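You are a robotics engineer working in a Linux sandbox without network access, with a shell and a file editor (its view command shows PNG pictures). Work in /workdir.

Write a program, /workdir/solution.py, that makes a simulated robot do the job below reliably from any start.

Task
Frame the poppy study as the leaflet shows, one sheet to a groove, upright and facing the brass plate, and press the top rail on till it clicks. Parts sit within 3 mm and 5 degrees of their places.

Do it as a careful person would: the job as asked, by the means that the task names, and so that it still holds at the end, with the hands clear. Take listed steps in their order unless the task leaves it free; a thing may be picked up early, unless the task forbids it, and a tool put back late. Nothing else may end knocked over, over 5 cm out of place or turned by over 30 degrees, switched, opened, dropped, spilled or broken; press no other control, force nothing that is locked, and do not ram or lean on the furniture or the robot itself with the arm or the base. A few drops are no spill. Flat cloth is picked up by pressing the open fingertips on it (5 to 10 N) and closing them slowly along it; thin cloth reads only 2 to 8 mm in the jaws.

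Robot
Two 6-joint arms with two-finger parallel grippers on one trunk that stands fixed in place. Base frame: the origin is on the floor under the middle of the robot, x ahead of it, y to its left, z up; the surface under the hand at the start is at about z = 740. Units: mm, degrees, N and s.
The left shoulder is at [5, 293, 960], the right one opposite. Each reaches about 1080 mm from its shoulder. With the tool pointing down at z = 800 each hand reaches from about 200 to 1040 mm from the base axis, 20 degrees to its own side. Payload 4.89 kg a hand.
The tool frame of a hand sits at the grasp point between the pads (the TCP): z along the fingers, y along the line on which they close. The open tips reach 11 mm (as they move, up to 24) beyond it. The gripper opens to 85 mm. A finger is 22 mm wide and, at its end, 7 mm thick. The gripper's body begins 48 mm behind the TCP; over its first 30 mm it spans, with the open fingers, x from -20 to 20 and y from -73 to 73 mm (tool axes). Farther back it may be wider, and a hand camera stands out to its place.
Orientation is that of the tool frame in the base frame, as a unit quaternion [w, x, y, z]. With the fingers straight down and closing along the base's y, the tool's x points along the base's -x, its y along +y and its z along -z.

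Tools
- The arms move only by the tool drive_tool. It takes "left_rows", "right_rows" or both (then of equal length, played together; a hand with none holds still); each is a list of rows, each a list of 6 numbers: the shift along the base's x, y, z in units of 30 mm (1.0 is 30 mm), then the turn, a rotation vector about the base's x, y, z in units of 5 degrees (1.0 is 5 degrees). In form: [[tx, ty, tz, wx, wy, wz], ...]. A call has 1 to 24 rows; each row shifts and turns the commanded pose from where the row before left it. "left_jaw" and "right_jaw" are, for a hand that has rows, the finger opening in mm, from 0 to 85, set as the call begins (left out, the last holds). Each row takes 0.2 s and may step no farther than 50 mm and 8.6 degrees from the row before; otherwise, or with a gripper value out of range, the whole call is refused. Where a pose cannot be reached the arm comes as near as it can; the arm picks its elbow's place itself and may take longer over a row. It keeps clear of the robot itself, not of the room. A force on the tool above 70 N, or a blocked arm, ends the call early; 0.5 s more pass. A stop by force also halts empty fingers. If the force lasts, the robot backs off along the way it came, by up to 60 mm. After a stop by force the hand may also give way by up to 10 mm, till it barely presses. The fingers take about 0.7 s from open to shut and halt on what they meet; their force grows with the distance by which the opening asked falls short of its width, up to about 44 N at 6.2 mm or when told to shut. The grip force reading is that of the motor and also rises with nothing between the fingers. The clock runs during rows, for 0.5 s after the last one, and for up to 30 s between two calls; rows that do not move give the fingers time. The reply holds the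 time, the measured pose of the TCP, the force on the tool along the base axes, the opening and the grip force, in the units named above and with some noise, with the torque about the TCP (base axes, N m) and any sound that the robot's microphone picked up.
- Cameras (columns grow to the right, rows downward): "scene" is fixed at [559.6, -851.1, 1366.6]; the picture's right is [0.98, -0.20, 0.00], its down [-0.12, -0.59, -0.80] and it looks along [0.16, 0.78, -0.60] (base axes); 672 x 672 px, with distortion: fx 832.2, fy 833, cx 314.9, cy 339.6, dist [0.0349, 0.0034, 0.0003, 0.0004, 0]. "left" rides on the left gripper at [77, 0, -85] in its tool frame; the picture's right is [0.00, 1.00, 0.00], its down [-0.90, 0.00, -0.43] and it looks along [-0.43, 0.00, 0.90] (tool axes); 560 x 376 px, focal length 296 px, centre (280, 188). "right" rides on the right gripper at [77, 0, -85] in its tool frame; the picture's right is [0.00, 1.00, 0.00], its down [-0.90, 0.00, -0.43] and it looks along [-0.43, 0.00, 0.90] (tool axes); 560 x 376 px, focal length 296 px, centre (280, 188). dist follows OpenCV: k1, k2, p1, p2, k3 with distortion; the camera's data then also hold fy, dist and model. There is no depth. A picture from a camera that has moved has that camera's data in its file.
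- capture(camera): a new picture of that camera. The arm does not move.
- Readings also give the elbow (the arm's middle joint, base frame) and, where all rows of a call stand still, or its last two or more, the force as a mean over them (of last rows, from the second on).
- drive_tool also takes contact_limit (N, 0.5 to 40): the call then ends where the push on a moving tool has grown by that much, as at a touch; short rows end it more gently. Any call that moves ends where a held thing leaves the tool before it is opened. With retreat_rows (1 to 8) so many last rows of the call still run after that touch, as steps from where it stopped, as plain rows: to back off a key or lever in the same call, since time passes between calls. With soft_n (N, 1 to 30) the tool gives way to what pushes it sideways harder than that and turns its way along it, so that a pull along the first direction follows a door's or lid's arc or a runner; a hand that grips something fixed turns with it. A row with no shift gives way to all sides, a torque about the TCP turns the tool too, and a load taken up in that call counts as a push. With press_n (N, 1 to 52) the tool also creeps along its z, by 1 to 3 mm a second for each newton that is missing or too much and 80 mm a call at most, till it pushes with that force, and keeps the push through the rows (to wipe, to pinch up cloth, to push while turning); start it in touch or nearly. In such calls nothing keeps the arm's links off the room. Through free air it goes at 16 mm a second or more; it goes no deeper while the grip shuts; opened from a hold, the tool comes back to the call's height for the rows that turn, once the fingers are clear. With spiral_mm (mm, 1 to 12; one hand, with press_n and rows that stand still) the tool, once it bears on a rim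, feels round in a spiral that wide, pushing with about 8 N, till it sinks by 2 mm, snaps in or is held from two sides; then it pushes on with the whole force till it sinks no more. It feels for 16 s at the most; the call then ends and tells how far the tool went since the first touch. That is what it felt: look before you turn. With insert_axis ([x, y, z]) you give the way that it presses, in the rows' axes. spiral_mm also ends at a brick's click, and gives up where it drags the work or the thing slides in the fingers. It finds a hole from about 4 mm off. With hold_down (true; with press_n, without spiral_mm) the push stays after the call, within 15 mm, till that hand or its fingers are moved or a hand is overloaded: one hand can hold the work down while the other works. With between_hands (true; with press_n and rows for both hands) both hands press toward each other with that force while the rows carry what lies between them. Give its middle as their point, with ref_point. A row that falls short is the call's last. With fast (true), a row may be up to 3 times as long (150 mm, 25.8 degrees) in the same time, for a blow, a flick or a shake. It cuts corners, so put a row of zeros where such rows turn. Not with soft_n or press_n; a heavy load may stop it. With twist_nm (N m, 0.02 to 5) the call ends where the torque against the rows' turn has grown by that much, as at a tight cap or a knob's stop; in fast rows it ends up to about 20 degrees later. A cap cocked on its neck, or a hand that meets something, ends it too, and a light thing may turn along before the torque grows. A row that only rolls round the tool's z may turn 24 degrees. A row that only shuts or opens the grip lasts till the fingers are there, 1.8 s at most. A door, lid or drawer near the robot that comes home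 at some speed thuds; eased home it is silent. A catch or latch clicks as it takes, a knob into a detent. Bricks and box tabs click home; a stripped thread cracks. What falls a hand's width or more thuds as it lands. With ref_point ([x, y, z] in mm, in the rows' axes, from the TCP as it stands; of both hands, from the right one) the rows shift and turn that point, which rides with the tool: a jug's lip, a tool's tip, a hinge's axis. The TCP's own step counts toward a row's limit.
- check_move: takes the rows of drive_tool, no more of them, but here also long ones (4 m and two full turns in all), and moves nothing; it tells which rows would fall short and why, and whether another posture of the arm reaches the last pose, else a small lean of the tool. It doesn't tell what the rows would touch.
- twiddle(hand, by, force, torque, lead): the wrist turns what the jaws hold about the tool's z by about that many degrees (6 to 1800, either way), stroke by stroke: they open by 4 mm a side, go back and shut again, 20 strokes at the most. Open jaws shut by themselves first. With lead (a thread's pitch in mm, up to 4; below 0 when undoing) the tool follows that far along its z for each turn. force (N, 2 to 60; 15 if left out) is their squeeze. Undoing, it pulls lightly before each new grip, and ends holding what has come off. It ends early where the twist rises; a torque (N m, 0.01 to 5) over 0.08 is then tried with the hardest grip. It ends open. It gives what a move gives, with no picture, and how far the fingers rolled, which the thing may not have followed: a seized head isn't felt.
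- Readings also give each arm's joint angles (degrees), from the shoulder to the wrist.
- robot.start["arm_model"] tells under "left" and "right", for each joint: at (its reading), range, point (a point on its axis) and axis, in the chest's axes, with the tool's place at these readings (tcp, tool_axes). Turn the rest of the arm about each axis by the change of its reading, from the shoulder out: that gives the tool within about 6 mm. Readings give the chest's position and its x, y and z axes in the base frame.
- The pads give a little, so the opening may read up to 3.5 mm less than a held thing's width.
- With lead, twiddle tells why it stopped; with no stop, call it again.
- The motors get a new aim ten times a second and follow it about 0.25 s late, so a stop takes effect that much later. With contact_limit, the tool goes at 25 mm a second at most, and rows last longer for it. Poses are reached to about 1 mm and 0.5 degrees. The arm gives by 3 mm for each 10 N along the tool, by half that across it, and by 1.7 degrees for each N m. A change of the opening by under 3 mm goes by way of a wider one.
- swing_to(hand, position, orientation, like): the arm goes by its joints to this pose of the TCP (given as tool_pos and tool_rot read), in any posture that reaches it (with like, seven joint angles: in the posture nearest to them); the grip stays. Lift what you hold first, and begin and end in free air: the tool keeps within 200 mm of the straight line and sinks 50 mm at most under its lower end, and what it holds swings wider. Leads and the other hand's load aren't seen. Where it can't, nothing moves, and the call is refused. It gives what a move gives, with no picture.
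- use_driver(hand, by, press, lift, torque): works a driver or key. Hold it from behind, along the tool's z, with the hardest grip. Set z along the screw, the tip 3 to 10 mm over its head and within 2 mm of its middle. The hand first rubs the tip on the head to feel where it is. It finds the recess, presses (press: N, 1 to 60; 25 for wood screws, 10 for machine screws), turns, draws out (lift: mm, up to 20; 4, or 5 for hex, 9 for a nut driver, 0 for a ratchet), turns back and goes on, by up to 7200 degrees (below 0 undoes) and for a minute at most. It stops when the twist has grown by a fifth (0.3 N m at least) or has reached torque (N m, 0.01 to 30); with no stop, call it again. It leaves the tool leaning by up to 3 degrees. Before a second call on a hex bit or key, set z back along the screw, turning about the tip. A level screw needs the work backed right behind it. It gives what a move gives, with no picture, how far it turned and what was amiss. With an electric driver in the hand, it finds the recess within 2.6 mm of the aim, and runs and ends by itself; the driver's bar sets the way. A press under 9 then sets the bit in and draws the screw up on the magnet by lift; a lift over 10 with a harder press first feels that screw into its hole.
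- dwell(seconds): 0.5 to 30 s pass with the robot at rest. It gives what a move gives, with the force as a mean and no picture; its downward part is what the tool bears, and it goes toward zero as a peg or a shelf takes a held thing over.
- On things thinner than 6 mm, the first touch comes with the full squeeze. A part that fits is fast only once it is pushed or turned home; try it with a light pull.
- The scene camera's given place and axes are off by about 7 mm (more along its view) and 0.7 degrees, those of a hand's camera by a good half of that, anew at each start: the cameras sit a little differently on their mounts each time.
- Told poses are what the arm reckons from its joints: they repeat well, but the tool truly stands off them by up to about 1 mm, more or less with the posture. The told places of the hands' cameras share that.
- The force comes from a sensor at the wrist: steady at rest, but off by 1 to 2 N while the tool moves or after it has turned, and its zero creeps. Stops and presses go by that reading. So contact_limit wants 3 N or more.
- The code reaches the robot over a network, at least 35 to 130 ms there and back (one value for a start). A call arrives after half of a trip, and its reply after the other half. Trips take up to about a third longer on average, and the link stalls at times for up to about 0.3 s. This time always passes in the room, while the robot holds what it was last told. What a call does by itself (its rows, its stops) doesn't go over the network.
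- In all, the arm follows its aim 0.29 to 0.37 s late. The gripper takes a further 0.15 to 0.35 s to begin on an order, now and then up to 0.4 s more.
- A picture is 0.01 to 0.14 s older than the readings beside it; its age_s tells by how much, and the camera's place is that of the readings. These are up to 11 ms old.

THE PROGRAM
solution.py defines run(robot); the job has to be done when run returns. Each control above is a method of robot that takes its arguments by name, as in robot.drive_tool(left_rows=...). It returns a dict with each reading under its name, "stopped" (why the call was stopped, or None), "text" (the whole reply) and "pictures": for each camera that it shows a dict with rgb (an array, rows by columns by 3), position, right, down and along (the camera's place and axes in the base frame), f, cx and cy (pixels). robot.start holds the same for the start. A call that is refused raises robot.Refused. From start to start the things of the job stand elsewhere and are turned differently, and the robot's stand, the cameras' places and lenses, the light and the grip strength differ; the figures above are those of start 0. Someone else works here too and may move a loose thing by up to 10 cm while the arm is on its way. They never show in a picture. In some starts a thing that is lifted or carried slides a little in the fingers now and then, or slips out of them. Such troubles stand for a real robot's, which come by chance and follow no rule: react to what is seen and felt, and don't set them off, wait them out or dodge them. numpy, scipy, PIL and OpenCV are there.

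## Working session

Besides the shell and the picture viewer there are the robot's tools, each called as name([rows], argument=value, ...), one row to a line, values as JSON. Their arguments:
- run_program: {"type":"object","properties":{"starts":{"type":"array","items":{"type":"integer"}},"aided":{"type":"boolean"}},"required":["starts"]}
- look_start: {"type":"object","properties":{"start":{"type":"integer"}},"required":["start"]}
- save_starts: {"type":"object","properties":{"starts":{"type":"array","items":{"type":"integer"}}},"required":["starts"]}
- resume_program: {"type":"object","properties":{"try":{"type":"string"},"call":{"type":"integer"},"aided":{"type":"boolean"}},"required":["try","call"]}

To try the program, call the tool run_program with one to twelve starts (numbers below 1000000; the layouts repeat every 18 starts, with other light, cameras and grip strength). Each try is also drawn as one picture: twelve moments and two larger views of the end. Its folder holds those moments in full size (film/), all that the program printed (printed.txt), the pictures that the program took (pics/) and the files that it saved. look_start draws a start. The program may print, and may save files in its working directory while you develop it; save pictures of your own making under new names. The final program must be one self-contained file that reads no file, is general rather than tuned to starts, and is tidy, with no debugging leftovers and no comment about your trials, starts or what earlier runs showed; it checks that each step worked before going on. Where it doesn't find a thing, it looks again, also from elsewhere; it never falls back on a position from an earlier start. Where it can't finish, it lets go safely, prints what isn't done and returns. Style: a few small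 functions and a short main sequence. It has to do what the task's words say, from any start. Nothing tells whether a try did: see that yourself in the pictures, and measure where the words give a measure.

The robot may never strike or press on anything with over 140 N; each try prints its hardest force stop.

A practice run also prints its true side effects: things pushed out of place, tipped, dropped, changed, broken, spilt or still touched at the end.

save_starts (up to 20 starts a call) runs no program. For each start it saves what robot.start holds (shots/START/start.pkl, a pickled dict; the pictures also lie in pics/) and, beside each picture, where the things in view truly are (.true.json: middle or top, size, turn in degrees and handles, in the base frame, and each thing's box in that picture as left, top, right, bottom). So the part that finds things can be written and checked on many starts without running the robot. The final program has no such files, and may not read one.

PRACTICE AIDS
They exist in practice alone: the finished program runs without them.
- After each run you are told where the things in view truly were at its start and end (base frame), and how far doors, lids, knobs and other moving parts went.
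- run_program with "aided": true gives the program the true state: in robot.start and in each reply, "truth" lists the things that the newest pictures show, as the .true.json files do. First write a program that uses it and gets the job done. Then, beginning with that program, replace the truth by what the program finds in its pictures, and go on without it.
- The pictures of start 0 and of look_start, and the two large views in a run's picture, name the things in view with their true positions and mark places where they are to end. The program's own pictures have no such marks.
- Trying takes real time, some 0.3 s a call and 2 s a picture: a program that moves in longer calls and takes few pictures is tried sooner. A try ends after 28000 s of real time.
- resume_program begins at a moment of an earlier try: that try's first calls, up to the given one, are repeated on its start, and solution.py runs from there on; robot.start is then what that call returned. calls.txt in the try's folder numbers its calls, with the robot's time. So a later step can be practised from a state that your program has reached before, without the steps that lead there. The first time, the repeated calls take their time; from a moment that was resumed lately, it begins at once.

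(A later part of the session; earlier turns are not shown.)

```bash
cd /workdir; cat dev/vision.py
```

```text
"""Frame the poppy study: four sheets go into their grooves, then the top rail is pressed on.

The right hand works; the left hand's camera watches what it holds. Things are found by fitting
box models to the edges in the hand cameras' pictures. Lengths are in mm, angles in degrees.
A thing's own axes: x along it, y toward its back, z up from its foot.
"""
from itertools import product

import cv2
import numpy as np
from scipy.optimize import linear_sum_assignment
from scipy.spatial.transform import Rotation

TABLE_Z, BOARD_Z = 740.0, 748.0
STANDS = [(x, y) for y in (-45, 65) for x in (-205, 205)]
SHEET_HEIGHT, RAIL_HEIGHT = 110.0, 19.0
SHEET_MIDDLE = np.array([0, 0, SHEET_HEIGHT / 2])
SHEET_CORNERS = np.array([(-75, 0, -55), (75, 0, -55), (75, 0, 55), (-75, 0, 55)])
POST_TOP, GROOVE_FLOOR, PEG_TOP = 138.0, 27.0, 148.0
GROOVES = (13.5, 4.5, -4.5, -13.5)
# Faces against the board's wood (brightness, red, blue): backing, the study's sky and back, mount.
FACES = [(-0.42, -0.1, 0.28), (0.0, -0.25, 0.45), (-0.2, 0.03, 0.05), (0.03, -0.08, 0.15)]
SKY, WAYS = 0.2, 12

CAMERA_AT, SIGHT = np.array([77.0, 0.0, -85.0]), 15.0
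WORK_AREA, SEARCH_RADII = (665, -260), (350,) * 6 + (110,) * 4 + (40,) * 2
VANTAGES = [(-65, 0), (65, 0), (-15, -190), (-15, 190), (155, 0), (-125, 0)]
PARK = {"left": (400, 560, 1100), "right": (520, -500, 1100)}
CLEAR_Z, CARRY_Z, OVER_PEGS = 990.0, 1035.0, PEG_TOP + 30
GRIP_DEPTH, TRIES, STILL = 28.0, 8, [0.0] * 6
NUDGES = (0, 0, 1.2, -1.2, 0, 2, -2, 0.6, -0.6)
SLIDING_GAP, SCOOP_SLOPES, BESIDE_ARM = 30.0, (30, 35, 40), -705.0
CAMERA_BOX = np.array([(50, -25, -120), (105, 25, -55)])
HALF_TURN = np.diag([-1.0, -1.0, 1.0, 1.0])
EITHER_WAY = [np.eye(4), HALF_TURN]

# Shares of a thing's edges that a picture must bear out.
SURE, GOOD, FAIR = 0.82, 0.6, 0.35
# How far a pose may be off: three shifts and three turns, in the thing's own axes.
FIXED = (0.01,) * 6
LEVEL, ON_BOARD = (10, 10, 3, 0.01, 0.01, 3), (10, 10, 0.1, 0.01, 0.01, 3)
NEARLY = (1, 1, 0.1, 0.01, 0.01, 0.2)
MOUNT, NEARLY_MOUNT = (5, 5, 5, 1, 1, 1), (1, 1, 1, 0.2, 0.2, 0.2)
IN_STAND, BETWEEN_PADS = (10, 0.5, 0.5, 3, 0.3, 0.5), (8, 0.01, 8, 0.01, 3, 0.01)
SHEET_IN_HAND, RAIL_IN_HAND = (8, 0.3, 8, 0.2, 3, 0.2), (8, 0.5, 8, 1.5, 3, 0.2)
LYING, FALLEN, PROPPED = (10, 10, 4, 8, 3, 3), (10, 5, 10, 8, 3, 4), (5, 5, 5, 4, 4, 4)
ACROSS = (0.01, 10, 0.01, 0.01, 0.01, 3)


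class Failure(Exception):
    """A step could not be done."""


class Missed(Exception):
    """The part has left the fingers, or is not where they expected it."""


# ---------------------------------------------------------------- poses and shapes

def pose(shift=(0, 0, 0), turn=(0, 0, 0)):
    matrix = np.eye(4)
    matrix[:3, :3] = Rotation.from_rotvec(turn, degrees=True).as_matrix()
    matrix[:3, 3] = shift
    return matrix


def twist(matrix):
    """The six numbers that pose() makes this matrix from."""
    return np.r_[matrix[:3, 3], Rotation.from_matrix(matrix[:3, :3]).as_rotvec(degrees=True)]


def inverse(matrix):
    return np.linalg.inv(matrix)


def carry(matrix, points):
    return np.asarray(points, float) @ matrix[:3, :3].T + matrix[:3, 3]


def yaw_of(matrix):
    return np.degrees(np.arctan2(-matrix[0, 1], matrix[1, 1]))


def footprint(thing):
    """The level pose on the board's plane that lies under the thing's middle and runs along it."""
    x, y, _ = carry(thing.pose, thing.boxes[0].mean(0))
    return pose((x, y, BOARD_Z), (0, 0, np.degrees(np.arctan2(thing.pose[1, 0], thing.pose[0, 0]))))


def about(point, turn):
    """A turn about this point."""
    return pose(point, turn) @ pose(np.negative(point))


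def grid(*axes):
    return np.array(list(product(*axes)), float)


def box(x, y, z):
    """Lower and upper corner of a box; a single number is a half-width."""
    return np.array([sorted(s) if np.ndim(s) else (-s, s) for s in (x, y, z)], float).T


def inside(points, boxes, margin=0.0):
    points = points[:, None]
    return ((points > boxes[:, 0] - margin) & (points < boxes[:, 1] + margin)).all(2).any(1)


def bounds(matrix, boxes):
    """The upright boxes that enclose these boxes after a move."""
    middle = carry(matrix, np.mean(boxes, 1))
    half = np.ptp(boxes, axis=1) / 2 @ np.abs(matrix[:3, :3]).T
    return np.stack([middle - half, middle + half], 1)


def is_clear(place, boxes, things, margin=1.5):
    """Whether these boxes, at this pose, keep off the table and these things."""
    def meet(ones, others):
        ones, others = ones[:, None], np.asarray(others)
        return ((ones[..., 0, :] < others[:, 1] + margin) & (ones[..., 1, :] > others[:, 0] - margin)).all(2)

    moves = [inverse(thing.pose) @ place for thing in things]
    return bounds(place, boxes)[:, 0, 2].min() > TABLE_Z + margin and not any(
        (meet(bounds(move, boxes), thing.boxes) & meet(bounds(inverse(move), thing.boxes), boxes).T).any()
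        for move, thing in zip(moves, things))


def edge_samples(boxes, spacing):
    """Points and directions along the edges of the solid that the boxes make up."""
    points, directions = [], []
    for (low, high), axis in product(boxes, range(3)):
        count = max(1, round((high - low)[axis] / spacing))
        places = [(low[k], high[k]) for k in range(3)]
        places[axis] = np.linspace(low[axis], high[axis], 2 * count + 1)[1::2]
        samples = grid(*places)
        around = grid(*[(0,) if k == axis else (-0.1, 0.1) for k in range(3)])
        on_edge = sum(inside(samples + step, boxes) for step in around) % 2 == 1
        points.append(samples[on_edge])
        directions.append(np.tile(np.eye(3)[axis], (on_edge.sum(), 1)))
    return np.vstack(points), np.vstack(directions)


class Thing:
    """A rigid thing made of boxes, with the pose at which it was last seen."""

    def __init__(self, name, boxes, spacing=4.0, skip=None, clear=False):
        self.name, self.boxes, self.clear = name, np.array(boxes), clear
        points, directions = edge_samples(self.boxes, spacing)
        keep = ~inside(points, np.array(skip)) if skip else np.ones(len(points), bool)
        self.points, self.directions = points[keep], directions[keep]
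        self.width = np.ptp(self.boxes[0, :, 1])
        self.pose = self.stand = None


def make_board():
    cheeks = [box((x - 50, x + 50), (y + 2.5 * s, y + 14.5 * s), (0, 18))
              for x, y in STANDS for s in (-1, 1)]
    slots = [box((x - 51, x + 51), (y - 3, y + 3), (-1, 19)) for x, y in STANDS]
    return Thing("framing board", [box(300, 130, (-8, 0))] + cheeks, 7.0, slots)


def make_frame():
    posts = [box((69 * s, 98 * s), 22, (14, POST_TOP)) for s in (-1, 1)]
    base, sill, plate = box(105, 50, (0, 14)), box(69, 22, (14, 32)), box(35, (-44, -28), (14, 14.6))
    return Thing("box frame", [base, sill, plate] + posts, skip=[box(80, 21.5, (15, 150))])


def make_sheet(name, thickness, clear=False):
    return Thing(name, [box(75, thickness / 2, (0, SHEET_HEIGHT))], 3.0, clear=clear)


def make_rail():
    return Thing("top rail", [box(98, 22, (0, RAIL_HEIGHT))], 3.0)


def make_leaflet_zone():
    """The space behind the board, in the board's axes, where the leaflet leans; it is kept out of."""
    return Thing("leaflet", [box(600, (205, 500), (-8, 40)), box(600, (230, 500), (40, 260))], 99, clear=True)


def make_table_edge():
    return Thing("table's edge", [box(500, (0, 100), (-20, 0))], 8.0,
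                 [box(510, (1, 101), 21), box(510, 1, (-21, -1))])


def tip_reach(gap):
    """How far the fingertips stand beyond the TCP at this opening."""
    return 24 - 13 * (gap / 85) ** 2.5


def gripper_boxes(gap):
    """Fingertips, links and body of a gripper, in tool axes."""
    half, tip = gap / 2, tip_reach(gap)
    fingers = [box(11, (s * half, s * (half + 8)), (tip - 20, tip)) for s in (-1, 1)]
    knuckles = [box(13, (s * half, s * (half + 22)), (tip - 48, tip - 20)) for s in (-1, 1)]
    links = [box(20, (s * half, s * (half + 45)), (-48, tip - 48)) for s in (-1, 1)]
    return np.array(fingers + knuckles + links + [box(38, 73, (-200, -48))])


# ---------------------------------------------------------------- seeing

class Camera:
    """A hand's camera; pose is how it truly sits against its told place."""

    def __init__(self):
        self.pose = np.eye(4)


class View:
    """One picture, with the grippers that may hide things in it."""

    def __init__(self, picture, camera, grippers):
        self.image = cv2.GaussianBlur(picture["rgb"].astype(np.float32), (0, 0), 0.6)
        self.told = pose(picture["position"])
        axes = np.array([picture["right"], picture["down"], picture["along"]]).T
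        self.told[:3, :3] = Rotation.from_matrix(axes).as_matrix()
        self.f, self.centre = picture["f"], np.array([picture["cx"], picture["cy"]]) - 0.5
        self.camera, self.grippers = camera, grippers

    @property
    def pose(self):
        return self.told @ self.camera.pose

    def pixels(self, points):
        local = carry(inverse(self.pose), points)
        return local[:, :2] / np.maximum(local[:, 2:], 1) * self.f + self.centre

    def colours(self, pixels):
        """Colours at a 2-d array of pixels."""
        return cv2.remap(self.image, pixels.astype(np.float32), None, cv2.INTER_LINEAR,
                         borderMode=cv2.BORDER_REPLICATE)

    def shows(self, points, things=()):
        """Which points lie in the picture, hidden neither by a gripper nor by these things."""
        pixels = self.pixels(points)
        seen = ((pixels > 3) & (pixels < np.array(self.image.shape[1::-1]) - 4)).all(1)
        solids = [(t.pose, t.boxes + [[0.05], [-0.05]]) for t in things if not t.clear]
        solids += [(tool, boxes + [[-2], [2]]) for tool, boxes in self.grippers]
        for place, boxes in solids:
            local = inverse(place)
            eye = carry(local, self.pose[:3, 3])
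            rays = carry(local, points[seen]) - eye + 1e-9
            cuts = (boxes[:, :, None] - eye) / rays
            enter, leave = cuts.min(1).max(2), cuts.max(1).min(2)
            seen[seen] = ~((enter < leave) & (enter > 0) & (enter < 1)).any(0)
        return seen


def match_edges(view, thing, scene, reach):
    """Pair the thing's visible edge points with edges in the picture, up to reach pixels off.

    Gives the points, their edges' normals, where along these the picture's edges lie, and how
    clear each is (0 to 1).
    """
    world = carry(thing.pose, thing.points)
    pixels = view.pixels(world)
    along = view.pixels(world + thing.directions @ thing.pose[:3, :3].T) - pixels
    length = np.linalg.norm(along, axis=1)
    use = view.shows(world, scene) & (length > 0.15)
    if use.sum() < 10:
        return None
    pixels, along = pixels[use], along[use] / length[use, None]
    normals = along[:, ::-1] * (1, -1)
    offsets = np.arange(-reach - 5, reach + 5.1, 0.5)
    line = pixels[:, None] + offsets[:, None] * normals[:, None]
    profile = sum(view.colours(line + s * along[:, None]) for s in (-1.5, 0, 1.5)) / 3
    slope = np.linalg.norm(np.gradient(profile, 0.5, axis=1), axis=2)
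    before, after = np.roll(slope, 1, 1), np.roll(slope, -1, 1)
    peaks = (slope >= before) & (slope > after)
    peaks[:, [0, -1]] = False
    clarity = peaks * slope ** 2 / (slope ** 2 + 8.0 ** 2)
    rows = np.arange(len(pixels))

    near = cv2.GaussianBlur(clarity, (9, 1), 1.2 + reach / 10)
    shifts = grid(*[np.arange(-reach, reach + 0.1, 0.5 if reach < 6 else 1)] * 2)
    shifts = shifts[np.linalg.norm(shifts, axis=1) <= reach]
    columns = np.rint((shifts @ normals.T - offsets[0]) * 2).astype(int)
    votes = near[rows, columns].sum(1) * (1 - 0.1 * (shifts ** 2).sum(1) / (reach ** 2 + 1))
    expected = normals @ shifts[votes.argmax()]

    spread = 1.0 + reach / 10
    liked = clarity * np.exp(-0.5 * ((offsets - expected[:, None]) / spread) ** 2)
    best = rows, liked.argmax(1)
    bend = np.minimum(before[best] + after[best] - 2 * slope[best], -1e-6)
    found = offsets[best[1]] + np.clip(0.25 * (before[best] - after[best]) / bend, -0.25, 0.25)
    weight = clarity[best] * (np.abs(found - expected) < 2.5 * spread)
    return thing.points[use], normals, (pixels * normals).sum(1) + found, weight


def edge_errors(view, thing, points, normals, targets):
    """Pixel errors of matched points, and how they change with the thing's and the camera's pose."""
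    to_camera = inverse(view.pose) @ thing.pose
    seen = carry(to_camera, points)
    flat = seen[:, :2] / seen[:, 2:]
    errors = ((flat * view.f + view.centre) * normals).sum(1) - targets
    push = np.c_[normals, -(flat * normals).sum(1)] * view.f / seen[:, 2:]
    own = push @ to_camera[:3, :3]
    return errors, {thing: np.c_[own, np.radians(np.cross(points, own))],
                    view.camera: -np.c_[push, np.radians(np.cross(seen, push))]}


def fit(views, scene, doubts, reach):
    """Move things and cameras till the models' edges lie on those in the pictures.

    doubts gives, for each thing or camera that may move, how far off its pose may be (3 shifts,
    3 turns). The scene's things may hide each other.
    """
    slots = {item: slice(6 * k, 6 * k + 6) for k, item in enumerate(doubts)}
    first = {item: item.pose for item in doubts}
    stiffness = 1 / np.concatenate(list(doubts.values())) ** 2
    for radius in (reach, reach // 2, reach // 4, 0, 0):
        pairs = [(view, thing, match_edges(view, thing, scene, radius))
                 for view in views for thing in doubts if isinstance(thing, Thing)]
        pairs = [pair for pair in pairs if pair[2]]
        for tolerance in (radius + 1, radius / 3 + 0.7, 0.7, 0.5):
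            system = np.diag(stiffness)
            pull = stiffness * np.concatenate([twist(inverse(first[i]) @ i.pose) for i in doubts])
            for view, thing, (points, normals, targets, weight) in pairs:
                errors, parts = edge_errors(view, thing, points, normals, targets)
                slopes = np.zeros((len(errors), len(pull)))
                for item in parts.keys() & slots.keys():
                    slopes[:, slots[item]] = parts[item]
                weighted = slopes.T * weight / (1 + (errors / tolerance) ** 2) / 2
                system += weighted @ slopes
                pull += weighted @ errors
            step = -np.linalg.solve(system, pull)
            for item, slot in slots.items():
                item.pose = item.pose @ pose(step[slot][:3], step[slot][3:])


def support(views, thing, scene):
    """The share of the thing's visible edges that the pictures bear out."""
    borne, visible = 0, 0
    for view in views:
        if matched := match_edges(view, thing, scene, 0):
            errors, _ = edge_errors(view, thing, *matched[:3])
            borne += np.sum((np.abs(errors) < 1.0) & (matched[3] > 0.3))
            visible += len(errors)
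    return borne / max(visible, len(views) * len(thing.points) / 5)


def calibrate(view, scene, things):
    """Find how the view's camera sits, from things whose places are known."""
    tried = []
    for turn in grid((-1.3, 0, 1.3), (-1.3, 0, 1.3), (0,)):
        view.camera.pose = pose(turn=turn)
        fit([view], scene, {**dict.fromkeys(things, FIXED), view.camera: MOUNT}, 6)
        tried.append((sum(support([view], thing, scene) for thing in things), view.camera.pose))
    view.camera.pose = max(tried, key=lambda result: result[0])[1]


def colour_of(views, thing, points, scene):
    """The median colour at these points of a thing."""
    world = carry(thing.pose, points)
    found = np.vstack([view.colours(view.pixels(world)[None])[0][view.shows(world, scene)]
                       for view in views])
    if len(found) < len(points) / 3:
        raise Failure(f"the {thing.name} is hidden")
    return np.median(found, 0) + 1


def plan_view(views, scene, points, redness):
    """At a level grid of points: whether it is redder than this (-1 to 1), and its edges.

    An edge is a complex number whose angle is twice that of the edge's normal.
    """
    red, edges, looks = 0, 0, 0
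    flat, shape = points.reshape(-1, 3), points.shape[:2]
    for view in views:
        rgb = np.log(view.colours(view.pixels(flat).reshape(*shape, 2)) + 5)
        dy, dx = np.gradient(rgb, axis=(0, 1))
        seen = view.shows(flat, scene).reshape(shape)
        red += seen * np.clip((rgb[..., 0] - rgb[..., 1] - redness) / 0.07, -1, 1)
        edges += seen * ((dx + 1j * dy) ** 2).sum(2) / ((dx ** 2 + dy ** 2).sum(2) + 0.003)
        looks += seen
    red, edges = red / np.maximum(looks, 1), edges / np.maximum(looks, 1)
    for thing in scene:
        taken = inside(carry(inverse(thing.pose), flat), thing.boxes, 5).reshape(shape)
        red[taken], edges[taken] = -1, 0
    return red, edges


def search(views, scene, middle, size, height, redness):
    """Likely poses of a level rectangle near the middle: by its outline and, if it is red, its colour."""
    def contrast(image, plus, minus):
        kernel = plus / plus.sum() - minus / minus.sum()
        return cv2.filter2D(image, -1, kernel, borderType=cv2.BORDER_CONSTANT)

    cell = 3.0
    xs, ys = np.arange(400, 1050, cell), np.arange(-950, 450, cell)
    points = np.stack(np.broadcast_arrays(xs, ys[:, None], BOARD_Z + height), 2)
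    red, edges = plan_view(views, scene, points, redness or 0)
    span = np.arange(-(n := int(np.hypot(*size) / 2 / cell) + 5), n + 1) * cell
    yaws, scores = np.arange(-180, 0, 2), []
    for turn in np.exp(-1j * np.radians(yaws)):
        local = (span + 1j * span[:, None]) * turn
        end, side = np.abs(local.real) - size[0] / 2, np.abs(local.imag) - size[1] / 2
        beyond = np.maximum(end, side)
        outline = np.abs(beyond) < 4
        scores.append(contrast((edges * turn ** 2).real, outline & (end > side), outline & (side > end)))
        if redness is not None:
            scores[-1] += contrast(red, beyond < 0, (beyond > 0) & (beyond < 12))
    best, best_yaw = np.max(scores, 0), yaws[np.argmax(scores, 0)]
    guesses = []
    for radius in SEARCH_RADII:
        best[np.linalg.norm(points[..., :2] - middle, axis=2) > radius] = -9
        row, column = np.unravel_index(best.argmax(), best.shape)
        guesses.append(pose(points[row, column] - (0, 0, height), (0, 0, best_yaw[row, column])))
        cv2.circle(best, (int(column), int(row)), 8, -9, -1)
    return guesses


def edge_field(image):
    """How clear an edge each pixel shows, for each of several directions."""
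    dy, dx = np.gradient(cv2.GaussianBlur(np.log(image + 20), (0, 0), 0.8), axis=(0, 1))
    power = ((dy - 1j * dx) ** 2).sum(2, keepdims=True)
    along = np.cos(np.angle(power) - 2 * np.pi * np.arange(WAYS) / WAYS) > 0.8
    return np.float32(along * np.abs(power) / (np.abs(power) + 0.004))


def new_edges(view, before):
    """The edges that a picture shows and an earlier one from the same place does not."""
    rows, columns, _ = view.image.shape
    rays = (grid(range(rows), range(columns))[:, ::-1] - view.centre) / view.f
    points = carry(view.pose, 400 * np.c_[rays, np.ones(len(rays))])
    old = before.colours(before.pixels(points).reshape(rows, columns, 2))
    return np.maximum(edge_field(view.image) - cv2.dilate(edge_field(old), np.ones((5, 5))) - 0.2, 0)


def outline_score(view, field, corners):
    """How much of a field's edges lies along each side of many outlines, given by their corners."""
    pixels = view.pixels(corners.reshape(-1, 3)).reshape(-1, 4, 2).astype(np.float32)
    sides = np.roll(pixels, 1, 1) - pixels
    way = np.rint(np.arctan2(sides[..., 1], sides[..., 0]) * WAYS / np.pi).astype(int) % WAYS
    score = 0
    for share in (0.07, 0.36, 0.64, 0.93):
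        column, row = np.moveaxis(np.rint(pixels + share * sides).astype(int), 2, 0)
        seen = (row >= 0) & (row < field.shape[0]) & (column >= 0) & (column < field.shape[1])
        score += seen * field[row * seen, column * seen, way]
    return score


def search_sheet(views, edges, near):
    """Likely poses of a sheet that is propped up somehow: random ones, sifted and jiggled in turn."""
    def score(shifts, turns):
        corners = shifts[:, None] + SHEET_CORNERS @ turns.transpose(0, 2, 1)
        return np.sqrt(sum(outline_score(view, field, corners) for view, field in zip(views, fields))).sum(1)

    rng, count = np.random.default_rng(0), 600_000
    turns = Rotation.from_euler("ZXY", rng.normal(0, (3, 0.4, 0.6), (count, 3))).as_matrix()
    heights = TABLE_Z + (SHEET_CORNERS @ turns[:, 2].T).max(0) + rng.exponential(45, count)
    shifts = np.c_[near + rng.normal(0, (80, 120), (count, 2)), heights]
    for count, blur, rounds in ((20_000, 15, 6), (3000, 9, 15), (400, 5, 40), (30, 3, 80)):
        fields = [cv2.blur(cv2.dilate(field, np.ones((blur, blur))), (blur, blur)) for field in edges]
        scores = score(shifts, turns)
        keep = np.argsort(-scores)[:count]
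        shifts, turns, scores = shifts[keep], turns[keep], scores[keep]
        for _ in range(rounds):
            shifted = shifts + rng.normal(0, blur / 2, (count, 3))
            turned = Rotation.from_rotvec(rng.normal(0, blur / 150, (count, 3))).as_matrix() @ turns
            better = (tried := score(shifted, turned)) > scores
            shifts[better], turns[better], scores[better] = shifted[better], turned[better], tried[better]
    turns = Rotation.from_matrix(turns).as_rotvec(degrees=True)
    return [pose(shift, turn) @ pose(-SHEET_MIDDLE) for shift, turn in zip(shifts, turns)]


def best_fit(views, scene, thing, guesses, doubt, possible=lambda place: True, reaches=(12,)):
    """Fit the thing from each guess and keep the possible pose that the pictures bear out best."""
    tried = [(0.0, thing.pose)]
    for guess, reach in product(guesses, reaches):
        thing.pose = guess
        solids = list({*scene, thing})
        fit(views, solids, {thing: doubt}, reach)
        if possible(thing.pose):
            tried.append((support(views, thing, solids), thing.pose))
    score, thing.pose = max(tried, key=lambda result: result[0])
    return score
```

```bash
cd /workdir; sed -n 1,400p dev/task.py
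```

```text
# ---------------------------------------------------------------- hands

def downward(position, heading=0.0, pitch=0.0):
    """A tool pose with the fingers pointing down, then pitched back toward the camera's side."""
    return pose(position, (0, 0, heading)) @ pose(turn=(0, 180 + pitch, 0))


def aimed(target, distance, heading=0.0, tilt=SIGHT):
    """The tool pose whose camera looks at the target, tilted that far from straight down."""
    tool = downward((0, 0, 0), heading, SIGHT - tilt)
    sight = np.array([-np.sin(np.radians(SIGHT)), 0, np.cos(np.radians(SIGHT))])
    return pose(target - carry(tool, CAMERA_AT + distance * sight)) @ tool


def raised(place, by):
    return pose((0, 0, by)) @ place


def at_height(place, z):
    return raised(place, z - place[2, 3])


def heading_and_lean(tool):
    """The tool's turn about the vertical, then its lean from straight down as a rotation vector."""
    turn = tool @ inverse(downward((0, 0, 0)))
    heading = np.degrees(np.arctan2(turn[1, 0] - turn[0, 1], turn[0, 0] + turn[1, 1]))
    return np.r_[heading, twist(pose(turn=(0, 0, -heading)) @ turn)[3:]]


def straightened(tool, z):
    """The tool's pose when it has gone to this height and points straight down."""
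    return downward((*tool[:2, 3], z), heading_and_lean(tool)[0])


def rows_between(start, end, step, swing=8.0):
    """Rows for a straight move whose heading never passes through the wrist's dead side."""
    first, last = heading_and_lean(start), heading_and_lean(end)
    shift = end[:3, 3] - start[:3, 3]
    count = int(max(np.linalg.norm(shift) / step, np.linalg.norm(last - first) / swing)) + 1
    turns = [pose(turn=(0, 0, angles[0])) @ pose(turn=angles[1:])
             for angles in np.linspace(first, last, count + 1)]
    return [[*shift / count / 30, *twist(after @ inverse(before))[3:] / 5]
            for before, after in zip(turns, turns[1:])]


def squared(hold):
    """A held part's pose in tool axes, once the pads have squared it and centred it between them."""
    hold = pose(turn=np.degrees(np.cross(hold[:3, 1] * hold[1, 1], (0, 1, 0)))) @ hold
    return pose((0, -hold[1, 3], 0)) @ hold


class Hand:
    """One arm with its gripper and camera, and the part that it holds."""

    def __init__(self, robot, side, readings):
        self.robot, self.side, self.readings = robot, side, readings
        self.camera = Camera()
        self.part, self.hold, self.taken_from, self.heard = None, None, None, ""

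    @property
    def pose(self):
        tool = pose(self.readings[f"{self.side}_tool_pos"])
        tool[:3, :3] = Rotation.from_quat(np.roll(self.readings[f"{self.side}_tool_rot"], -1)).as_matrix()
        return tool

    @property
    def gap(self):
        return self.readings[f"{self.side}_finger_gap"]

    @property
    def load(self):
        return -self.readings[f"{self.side}_wrist_force"][2]

    def drive(self, rows, jaw=None, **limits):
        """Play the rows; tell whether they ran to their end."""
        if jaw is not None:
            limits[f"{self.side}_jaw"] = jaw
        for first in range(0, len(rows), 24):
            reply = self.robot.drive_tool(**{f"{self.side}_rows": rows[first:first + 24]}, **limits)
            self.readings.update(reply)
            self.heard += "".join(line for line in reply["text"].splitlines() if "heard" in line)
            if self.part:
                self.part.pose = self.pose @ self.hold
                if self.gap < self.part.width / 2:
                    self.part = None
                    raise Missed
            if reply["stopped"]:
                return False
        return True

    def reach(self, target, step=5.0, force=5.0):
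        """Move gently; tell whether the hand got there without touching anything."""
        return self.drive(rows_between(self.pose, target, step), contact_limit=force)

    def move(self, target, step=40.0, jaw=None):
        """Move through free air."""
        for _ in range(2):
            if not self.drive(rows_between(self.pose, target, step) + [STILL], jaw):
                break
            if np.linalg.norm(twist(inverse(target) @ self.pose) * (1, 1, 1, 2, 2, 2)) < 6:
                return
        raise Failure(f"the {self.side} hand cannot get to {target[:3, 3].round()}")

    def travel(self, target, jaw=None):
        """Go over the top of everything on the board."""
        height = BOARD_Z + OVER_PEGS + self.hold[2, 3] if self.part else CLEAR_Z
        if self.pose[2, 3] < height - 8:
            self.move(at_height(self.pose, height))
        if target[2, 3] < height - 8:
            self.move(at_height(target, height), jaw=jaw)
        self.move(target, jaw=jaw)

    def park(self):
        if np.linalg.norm(self.pose[:3, 3] - PARK[self.side]) > 10:
            self.travel(downward(PARK[self.side]))

    def can_visit(self, *targets):
        """Whether the arm reaches these poses, one after the other."""
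        rows = [row for start, end in zip((self.pose, *targets), targets)
                for row in rows_between(start, end, 400, 60)]
        return "short" not in self.robot.check_move(**{f"{self.side}_rows": rows})["text"]

    def grasp(self, part):
        """Shut the fingers; tell whether the part is between them."""
        self.drive([STILL] * 5, jaw=0)
        if abs(self.gap - part.width) > 2 + part.width / 10:
            return False
        self.part, self.taken_from = part, part.pose
        self.hold = squared(inverse(self.pose) @ part.pose)
        return True

    def release(self):
        self.part = None
        self.drive([STILL] * 4, jaw=min(self.gap + 18, 62))

    def withdraw(self):
        """Put a part that is still held back where it came from, and rise."""
        if self.part:
            place = self.taken_from @ inverse(self.hold)
            self.travel(raised(place, 35))
            self.reach(place)
            self.release()
        self.move(at_height(self.pose, CARRY_Z))


# ---------------------------------------------------------------- finding things

class Bench:
    """The two hands and what is known of the things before them."""

    def __init__(self, robot):
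        self.robot, readings = robot, dict(robot.start)
        self.hand, self.watcher = Hand(robot, "right", readings), Hand(robot, "left", readings)
        self.board, self.frame, self.rail = make_board(), make_frame(), make_rail()
        self.leaflet, self.study = make_leaflet_zone(), make_sheet("poppy study", 4)
        self.sheets = [make_sheet("backing board", 4), self.study,
                       make_sheet("window mount", 3), make_sheet("glass pane", 3, clear=True)]
        self.first_views = []

    def scene(self, *but):
        """The things whose places are known."""
        things = [self.board, self.leaflet, self.frame, self.rail, *self.sheets]
        return [thing for thing in things if thing.pose is not None and thing not in but]

    def look(self, hand, tool=None, jaw=None):
        if tool is not None:
            hand.travel(tool, jaw)
        picture = self.robot.capture(camera=hand.side)["pictures"][hand.side]
        return View(picture, hand.camera,
                    [(h.pose, gripper_boxes(h.gap)) for h in (self.hand, self.watcher)])


def find_from_above(bench, thing, size, height, redness, doubt, lies):
    """Search for a thing, from more and more places till it is found.

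    lies are the poses that it may have against the middle of its outline.
    """
    def possible(place):
        return is_clear(raised(place, 8), thing.boxes, scene, -5)

    bench.watcher.park()
    hand, scene, views = bench.hand, bench.scene(thing, bench.hand.part), []
    hiding = [other for other in scene if other is not bench.board]
    last = [] if thing.pose is None else [footprint(thing)]
    middle = last[0][:2, 3] if last else WORK_AREA
    for x, y in np.clip(VANTAGES + np.clip(middle, (600, -720), (700, -80)), (540, -720), (760, -80)):
        views = views[-1:] + [bench.look(hand, aimed((x, y, BOARD_Z), 470, tilt=8))]
        if hand.part:
            views[-1].grippers.append((hand.part.pose, hand.part.boxes))
        if len(views) == 2:
            places = search(views, hiding, middle, size, height, redness) + last
            guesses = [place @ lie for place in places for lie in lies]
            if best_fit(views, hiding, thing, guesses, doubt, possible) > (GOOD if doubt is LEVEL else SURE):
                return views
    thing.pose = None
    raise Failure(f"the {thing.name} is not to be seen")


def find_board(bench):
    """Find the board; what is known to stand on it is taken to have moved with it."""
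    board = bench.board
    load = {thing: inverse(board.pose) @ thing.pose for thing in bench.scene(board)}
    for thing in load:
        thing.pose = None
    views = find_from_above(bench, board, (600, 260), 0, -0.03, LEVEL, EITHER_WAY)
    for thing, place in {**load, bench.leaflet: np.eye(4)}.items():
        thing.pose = board.pose @ place
    return views


def find_frame(bench):
    """Find the frame; once its front is known, it is taken not to have been turned round."""
    frame, before = bench.frame, bench.frame.pose
    views = find_from_above(bench, frame, (210, 100), 14, 0.23, LEVEL, EITHER_WAY)
    if before is not None and frame.pose[:3, 0] @ before[:3, 0] < 0:
        frame.pose = frame.pose @ HALF_TURN
    return views


def find_brass_plate(frame, views):
    """Turn the frame's pose so that its front is the side with the bright yellow plate."""
    plate = grid(np.linspace(-28, 28, 15), (-40, -36, -32), (14.6,))
    front, back = (colour_of(views, frame, plate * (1, side, 1), [frame]) for side in (1, -1))
    if back[1] ** 2 / back[0] > front[1] ** 2 / front[0]:
        frame.pose = frame.pose @ HALF_TURN


def survey(bench):
    """Find board and frame, learn how the right camera sits, and tell the sheets apart."""
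    hand, board, frame = bench.hand, bench.board, bench.frame
    for _ in range(3):
        frame.pose = None
        views = find_board(bench) + find_frame(bench)
        front = (yaw_of(board.pose) + 180) % 180 - 90
        fronts = [bench.look(hand, aimed(carry(board.pose, (x, 10, 60)), 340, front, 35))
                  for x in (-150, 150)]
        turned = [bench.look(hand, aimed(carry(frame.pose, (0, 0, 70)), 300, heading))
                  for heading in (70, -70)]
        for reach in (14, 4):
            fit(views[-2:] + fronts + turned, [board, frame],
                {board: LEVEL, frame: LEVEL, hand.camera: MOUNT}, reach)
        if min(support([view], frame, [board, frame]) for view in views[-2:] + turned) > GOOD:
            find_brass_plate(frame, views[-2:] + turned)
            bench.first_views = views[:2] + fronts
            return name_sheets(bench, fronts)
    raise Failure("the pictures of the frame do not agree")


def stand_guesses(stand):
    return [stand @ pose((x, 0, 0)) @ about((0, 0, 9), (lean, 0, 0))
            for x in (0, -20, 20) for lean in (0, -3.5, 3.5, -7, 7)]


def name_sheets(bench, views):
    """Tell by the colour of its face which sheet is in which stand, and which way the study faces."""
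    probe, scene = make_sheet("sheet", 4), [bench.board, bench.frame]
    band = grid(np.linspace(-60, 60, 25), (-2.5,), (98, 101, 104))
    white = colour_of(views, bench.board, grid(np.linspace(-290, 290, 59), (-90, 10), (0.5,)), scene)
    costs = []
    for x, y in STANDS:
        best_fit(views, scene, probe, stand_guesses(bench.board.pose @ pose((x, y, 0))), IN_STAND)
        red, green, blue = np.log(colour_of(views, probe, band, scene) / white)
        looks = np.array([green / 3, red - green, blue - green])
        costs.append([np.linalg.norm(looks - face) for face in FACES])
    costs = np.array(costs)
    table = np.c_[costs[:, 0], costs[:, 1:3].min(1), costs[:, 3], np.full(4, 0.2)]
    for k, n in zip(*linear_sum_assignment(table)):
        backward = n == 1 and costs[k, 2] < costs[k, 1]
        bench.sheets[n].stand = pose((*STANDS[k], 0), (0, 0, 180 * backward))
        bench.sheets[n].pose = bench.board.pose @ bench.sheets[n].stand


# ---------------------------------------------------------------- setting a held part on its seat

def watch_frame(bench):
    """Bring the left camera to where it sees the frame most nearly from its front or back."""
    headings = np.arange(-95, -24, 5)
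    facing = np.abs(np.sin(np.radians(headings - yaw_of(bench.frame.pose))))
    tool = aimed(carry(bench.frame.pose, (0, 0, 130)), 330, headings[facing.argmax()], 55)
    if np.linalg.norm(twist(inverse(tool) @ bench.watcher.pose)) > 10:
        bench.watcher.travel(tool)


def measure(bench, part):
    """Measure the frame and the held part together; tell whether the frame is still there."""
    hand, watcher, frame, board = bench.hand, bench.watcher, bench.frame, bench.board
    watch_frame(bench)
    side, top = bench.look(watcher), bench.look(hand)
    before, scene = frame.pose, bench.scene()
    calibrate(side, scene, [board, frame])
    fit([side, top], scene, {board: NEARLY, frame: ON_BOARD, watcher.camera: NEARLY_MOUNT}, 6)
    if support([side], frame, scene) < GOOD:
        frame.pose = before
        return False
    pad = carry(hand.pose, [(0, 0, tip_reach(hand.gap) - 3)])
    from_side, from_both = (RAIL_IN_HAND,) * 2 if part is bench.rail else (BETWEEN_PADS, SHEET_IN_HAND)
    guesses = [hand.pose @ squared(hand.hold) @ pose(slide) for slide in grid((0, -25, 25), (0,), (0, -8, -16))]
    if best_fit([side], scene, part, guesses, from_side,
                lambda place: inside(carry(inverse(place), pad), part.boxes, 2)[0], (12, 3)) < FAIR:
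        raise Failure(f"the {part.name} is not to be seen in the fingers")
    fit([side, top], scene, {frame: NEARLY, part: from_both, watcher.camera: NEARLY_MOUNT}, 3)
    hand.hold = inverse(hand.pose) @ part.pose
    return True


def misfit(one, other):
    """How far apart a part's lower corners are at these two poses."""
    corners = grid((-75, 75), (0,), (0,))
    return np.linalg.norm(carry(one, corners) - carry(other, corners), axis=1).max()


def height_in(frame, part):
    return part.pose[2, 3] - frame.pose[2, 3]


def line_up(bench, part, seat, gate):
    """Bring the held part right over its seat, with its foot at the gate's height over the frame's."""
    hand, frame = bench.hand, bench.frame

    def place(height):
        return frame.pose @ at_height(seat, height)

    for _ in range(3):
        hand.travel(place(OVER_PEGS) @ inverse(hand.hold))
        if not measure(bench, part):
            find_frame(bench)
            continue
        hand.move(place(gate + 15) @ inverse(hand.hold), step=10)
        if hand.reach(place(gate) @ inverse(hand.hold)) and measure(bench, part):
            for _ in range(5):
                if misfit(part.pose, place(gate)) > 0.8:
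                    hand.move(place(gate) @ inverse(hand.hold))
            return
    raise Failure(f"the {part.name} cannot be lined up with the frame")


# ---------------------------------------------------------------- taking and sliding a loose part

def take(bench, part, tool, opening):
    """Come at the part along the fingers, check that it is still there, and grip it."""
    hand = bench.hand
    hand.travel(tool @ pose((0, 0, -45)), jaw=opening)
    still_there = best_fit([bench.look(hand)], bench.scene(), part, [part.pose], NEARLY) > FAIR
    if not (still_there and hand.reach(tool) and hand.grasp(part)):
        raise Missed


def slide(bench, hand, part, shift, spots, line):
    """Press the fingertips, set along the line, on a spot of the part and draw it along.

    The rear fingertip is held a little lower, to catch an edge, and the two close far enough to
    hold the mount's border. Tells whether there was room.
    """
    (bench.watcher if hand is bench.hand else bench.hand).park()
    along = np.degrees(np.arctan2(line[1], line[0])) % 180 - 90
    lean = pose(turn=4 * np.cross(shift, (0, 0, 1)) / np.linalg.norm(shift))
    solids, others = [*gripper_boxes(SLIDING_GAP), CAMERA_BOX], bench.scene(part, bench.board)
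    headings = np.clip((along, along - 180 * np.sign(along)), -175, 175)
    for spot, pitch, heading in product(spots, (0, 20, -25), headings):
        tips = pose(carry(part.pose, spot)) @ lean @ downward((0, 0, 0), heading, pitch)
        start = tips @ pose((0, 0, -tip_reach(SLIDING_GAP)))
        end = pose(shift) @ start
        way = [pose(shift * share) @ raised(start, 8) for share in np.linspace(0, 1, 12)]
        if (all(is_clear(tool, solids, others) for tool in way)
                and hand.can_visit(at_height(start, CLEAR_Z), start, end, at_height(end, CLEAR_Z))):
            break
    else:
        return False
    hand.travel(raised(start, 25), jaw=SLIDING_GAP)
    if not hand.reach(raised(start, -25), force=3):
        hand.drive([STILL] * 4, jaw=18, press_n=4)
        hand.drive(rows_between(start, end, 4), press_n=6)
        hand.drive([STILL] * 3, jaw=24)
        part.pose = pose(shift) @ part.pose
    return True


# ---------------------------------------------------------------- sheets

def sheet_grip(*places):
    """The grip on a sheet's top edge, whichever way round suits the wrist at these places."""
    grip = downward((0, 0, SHEET_HEIGHT + tip_reach(0) - GRIP_DEPTH))
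    return min(grip, grip @ HALF_TURN, key=lambda g: max(abs(yaw_of(p @ g)) for p in places))


def pick_from_stand(bench, sheet, seat):
    """Take the sheet from its stand; tell whether it was there."""
    hand, board, last_seen = bench.hand, bench.board, sheet.pose
    stand = board.pose @ sheet.stand
    bench.watcher.park()
    grip = sheet_grip(stand, bench.frame.pose @ seat)
    front = (yaw_of(stand) + 180) % 180 - 90
    views = [bench.look(hand, aimed(carry(stand, SHEET_MIDDLE), 290, front, 35), jaw=38),
             bench.look(hand, raised(stand @ grip, 85))]
    fit(views, bench.scene(), {board: NEARLY}, 4)
    stand = board.pose @ sheet.stand
    score = best_fit(views, bench.scene(), sheet, stand_guesses(stand), IN_STAND)
    if score > GOOD:
```

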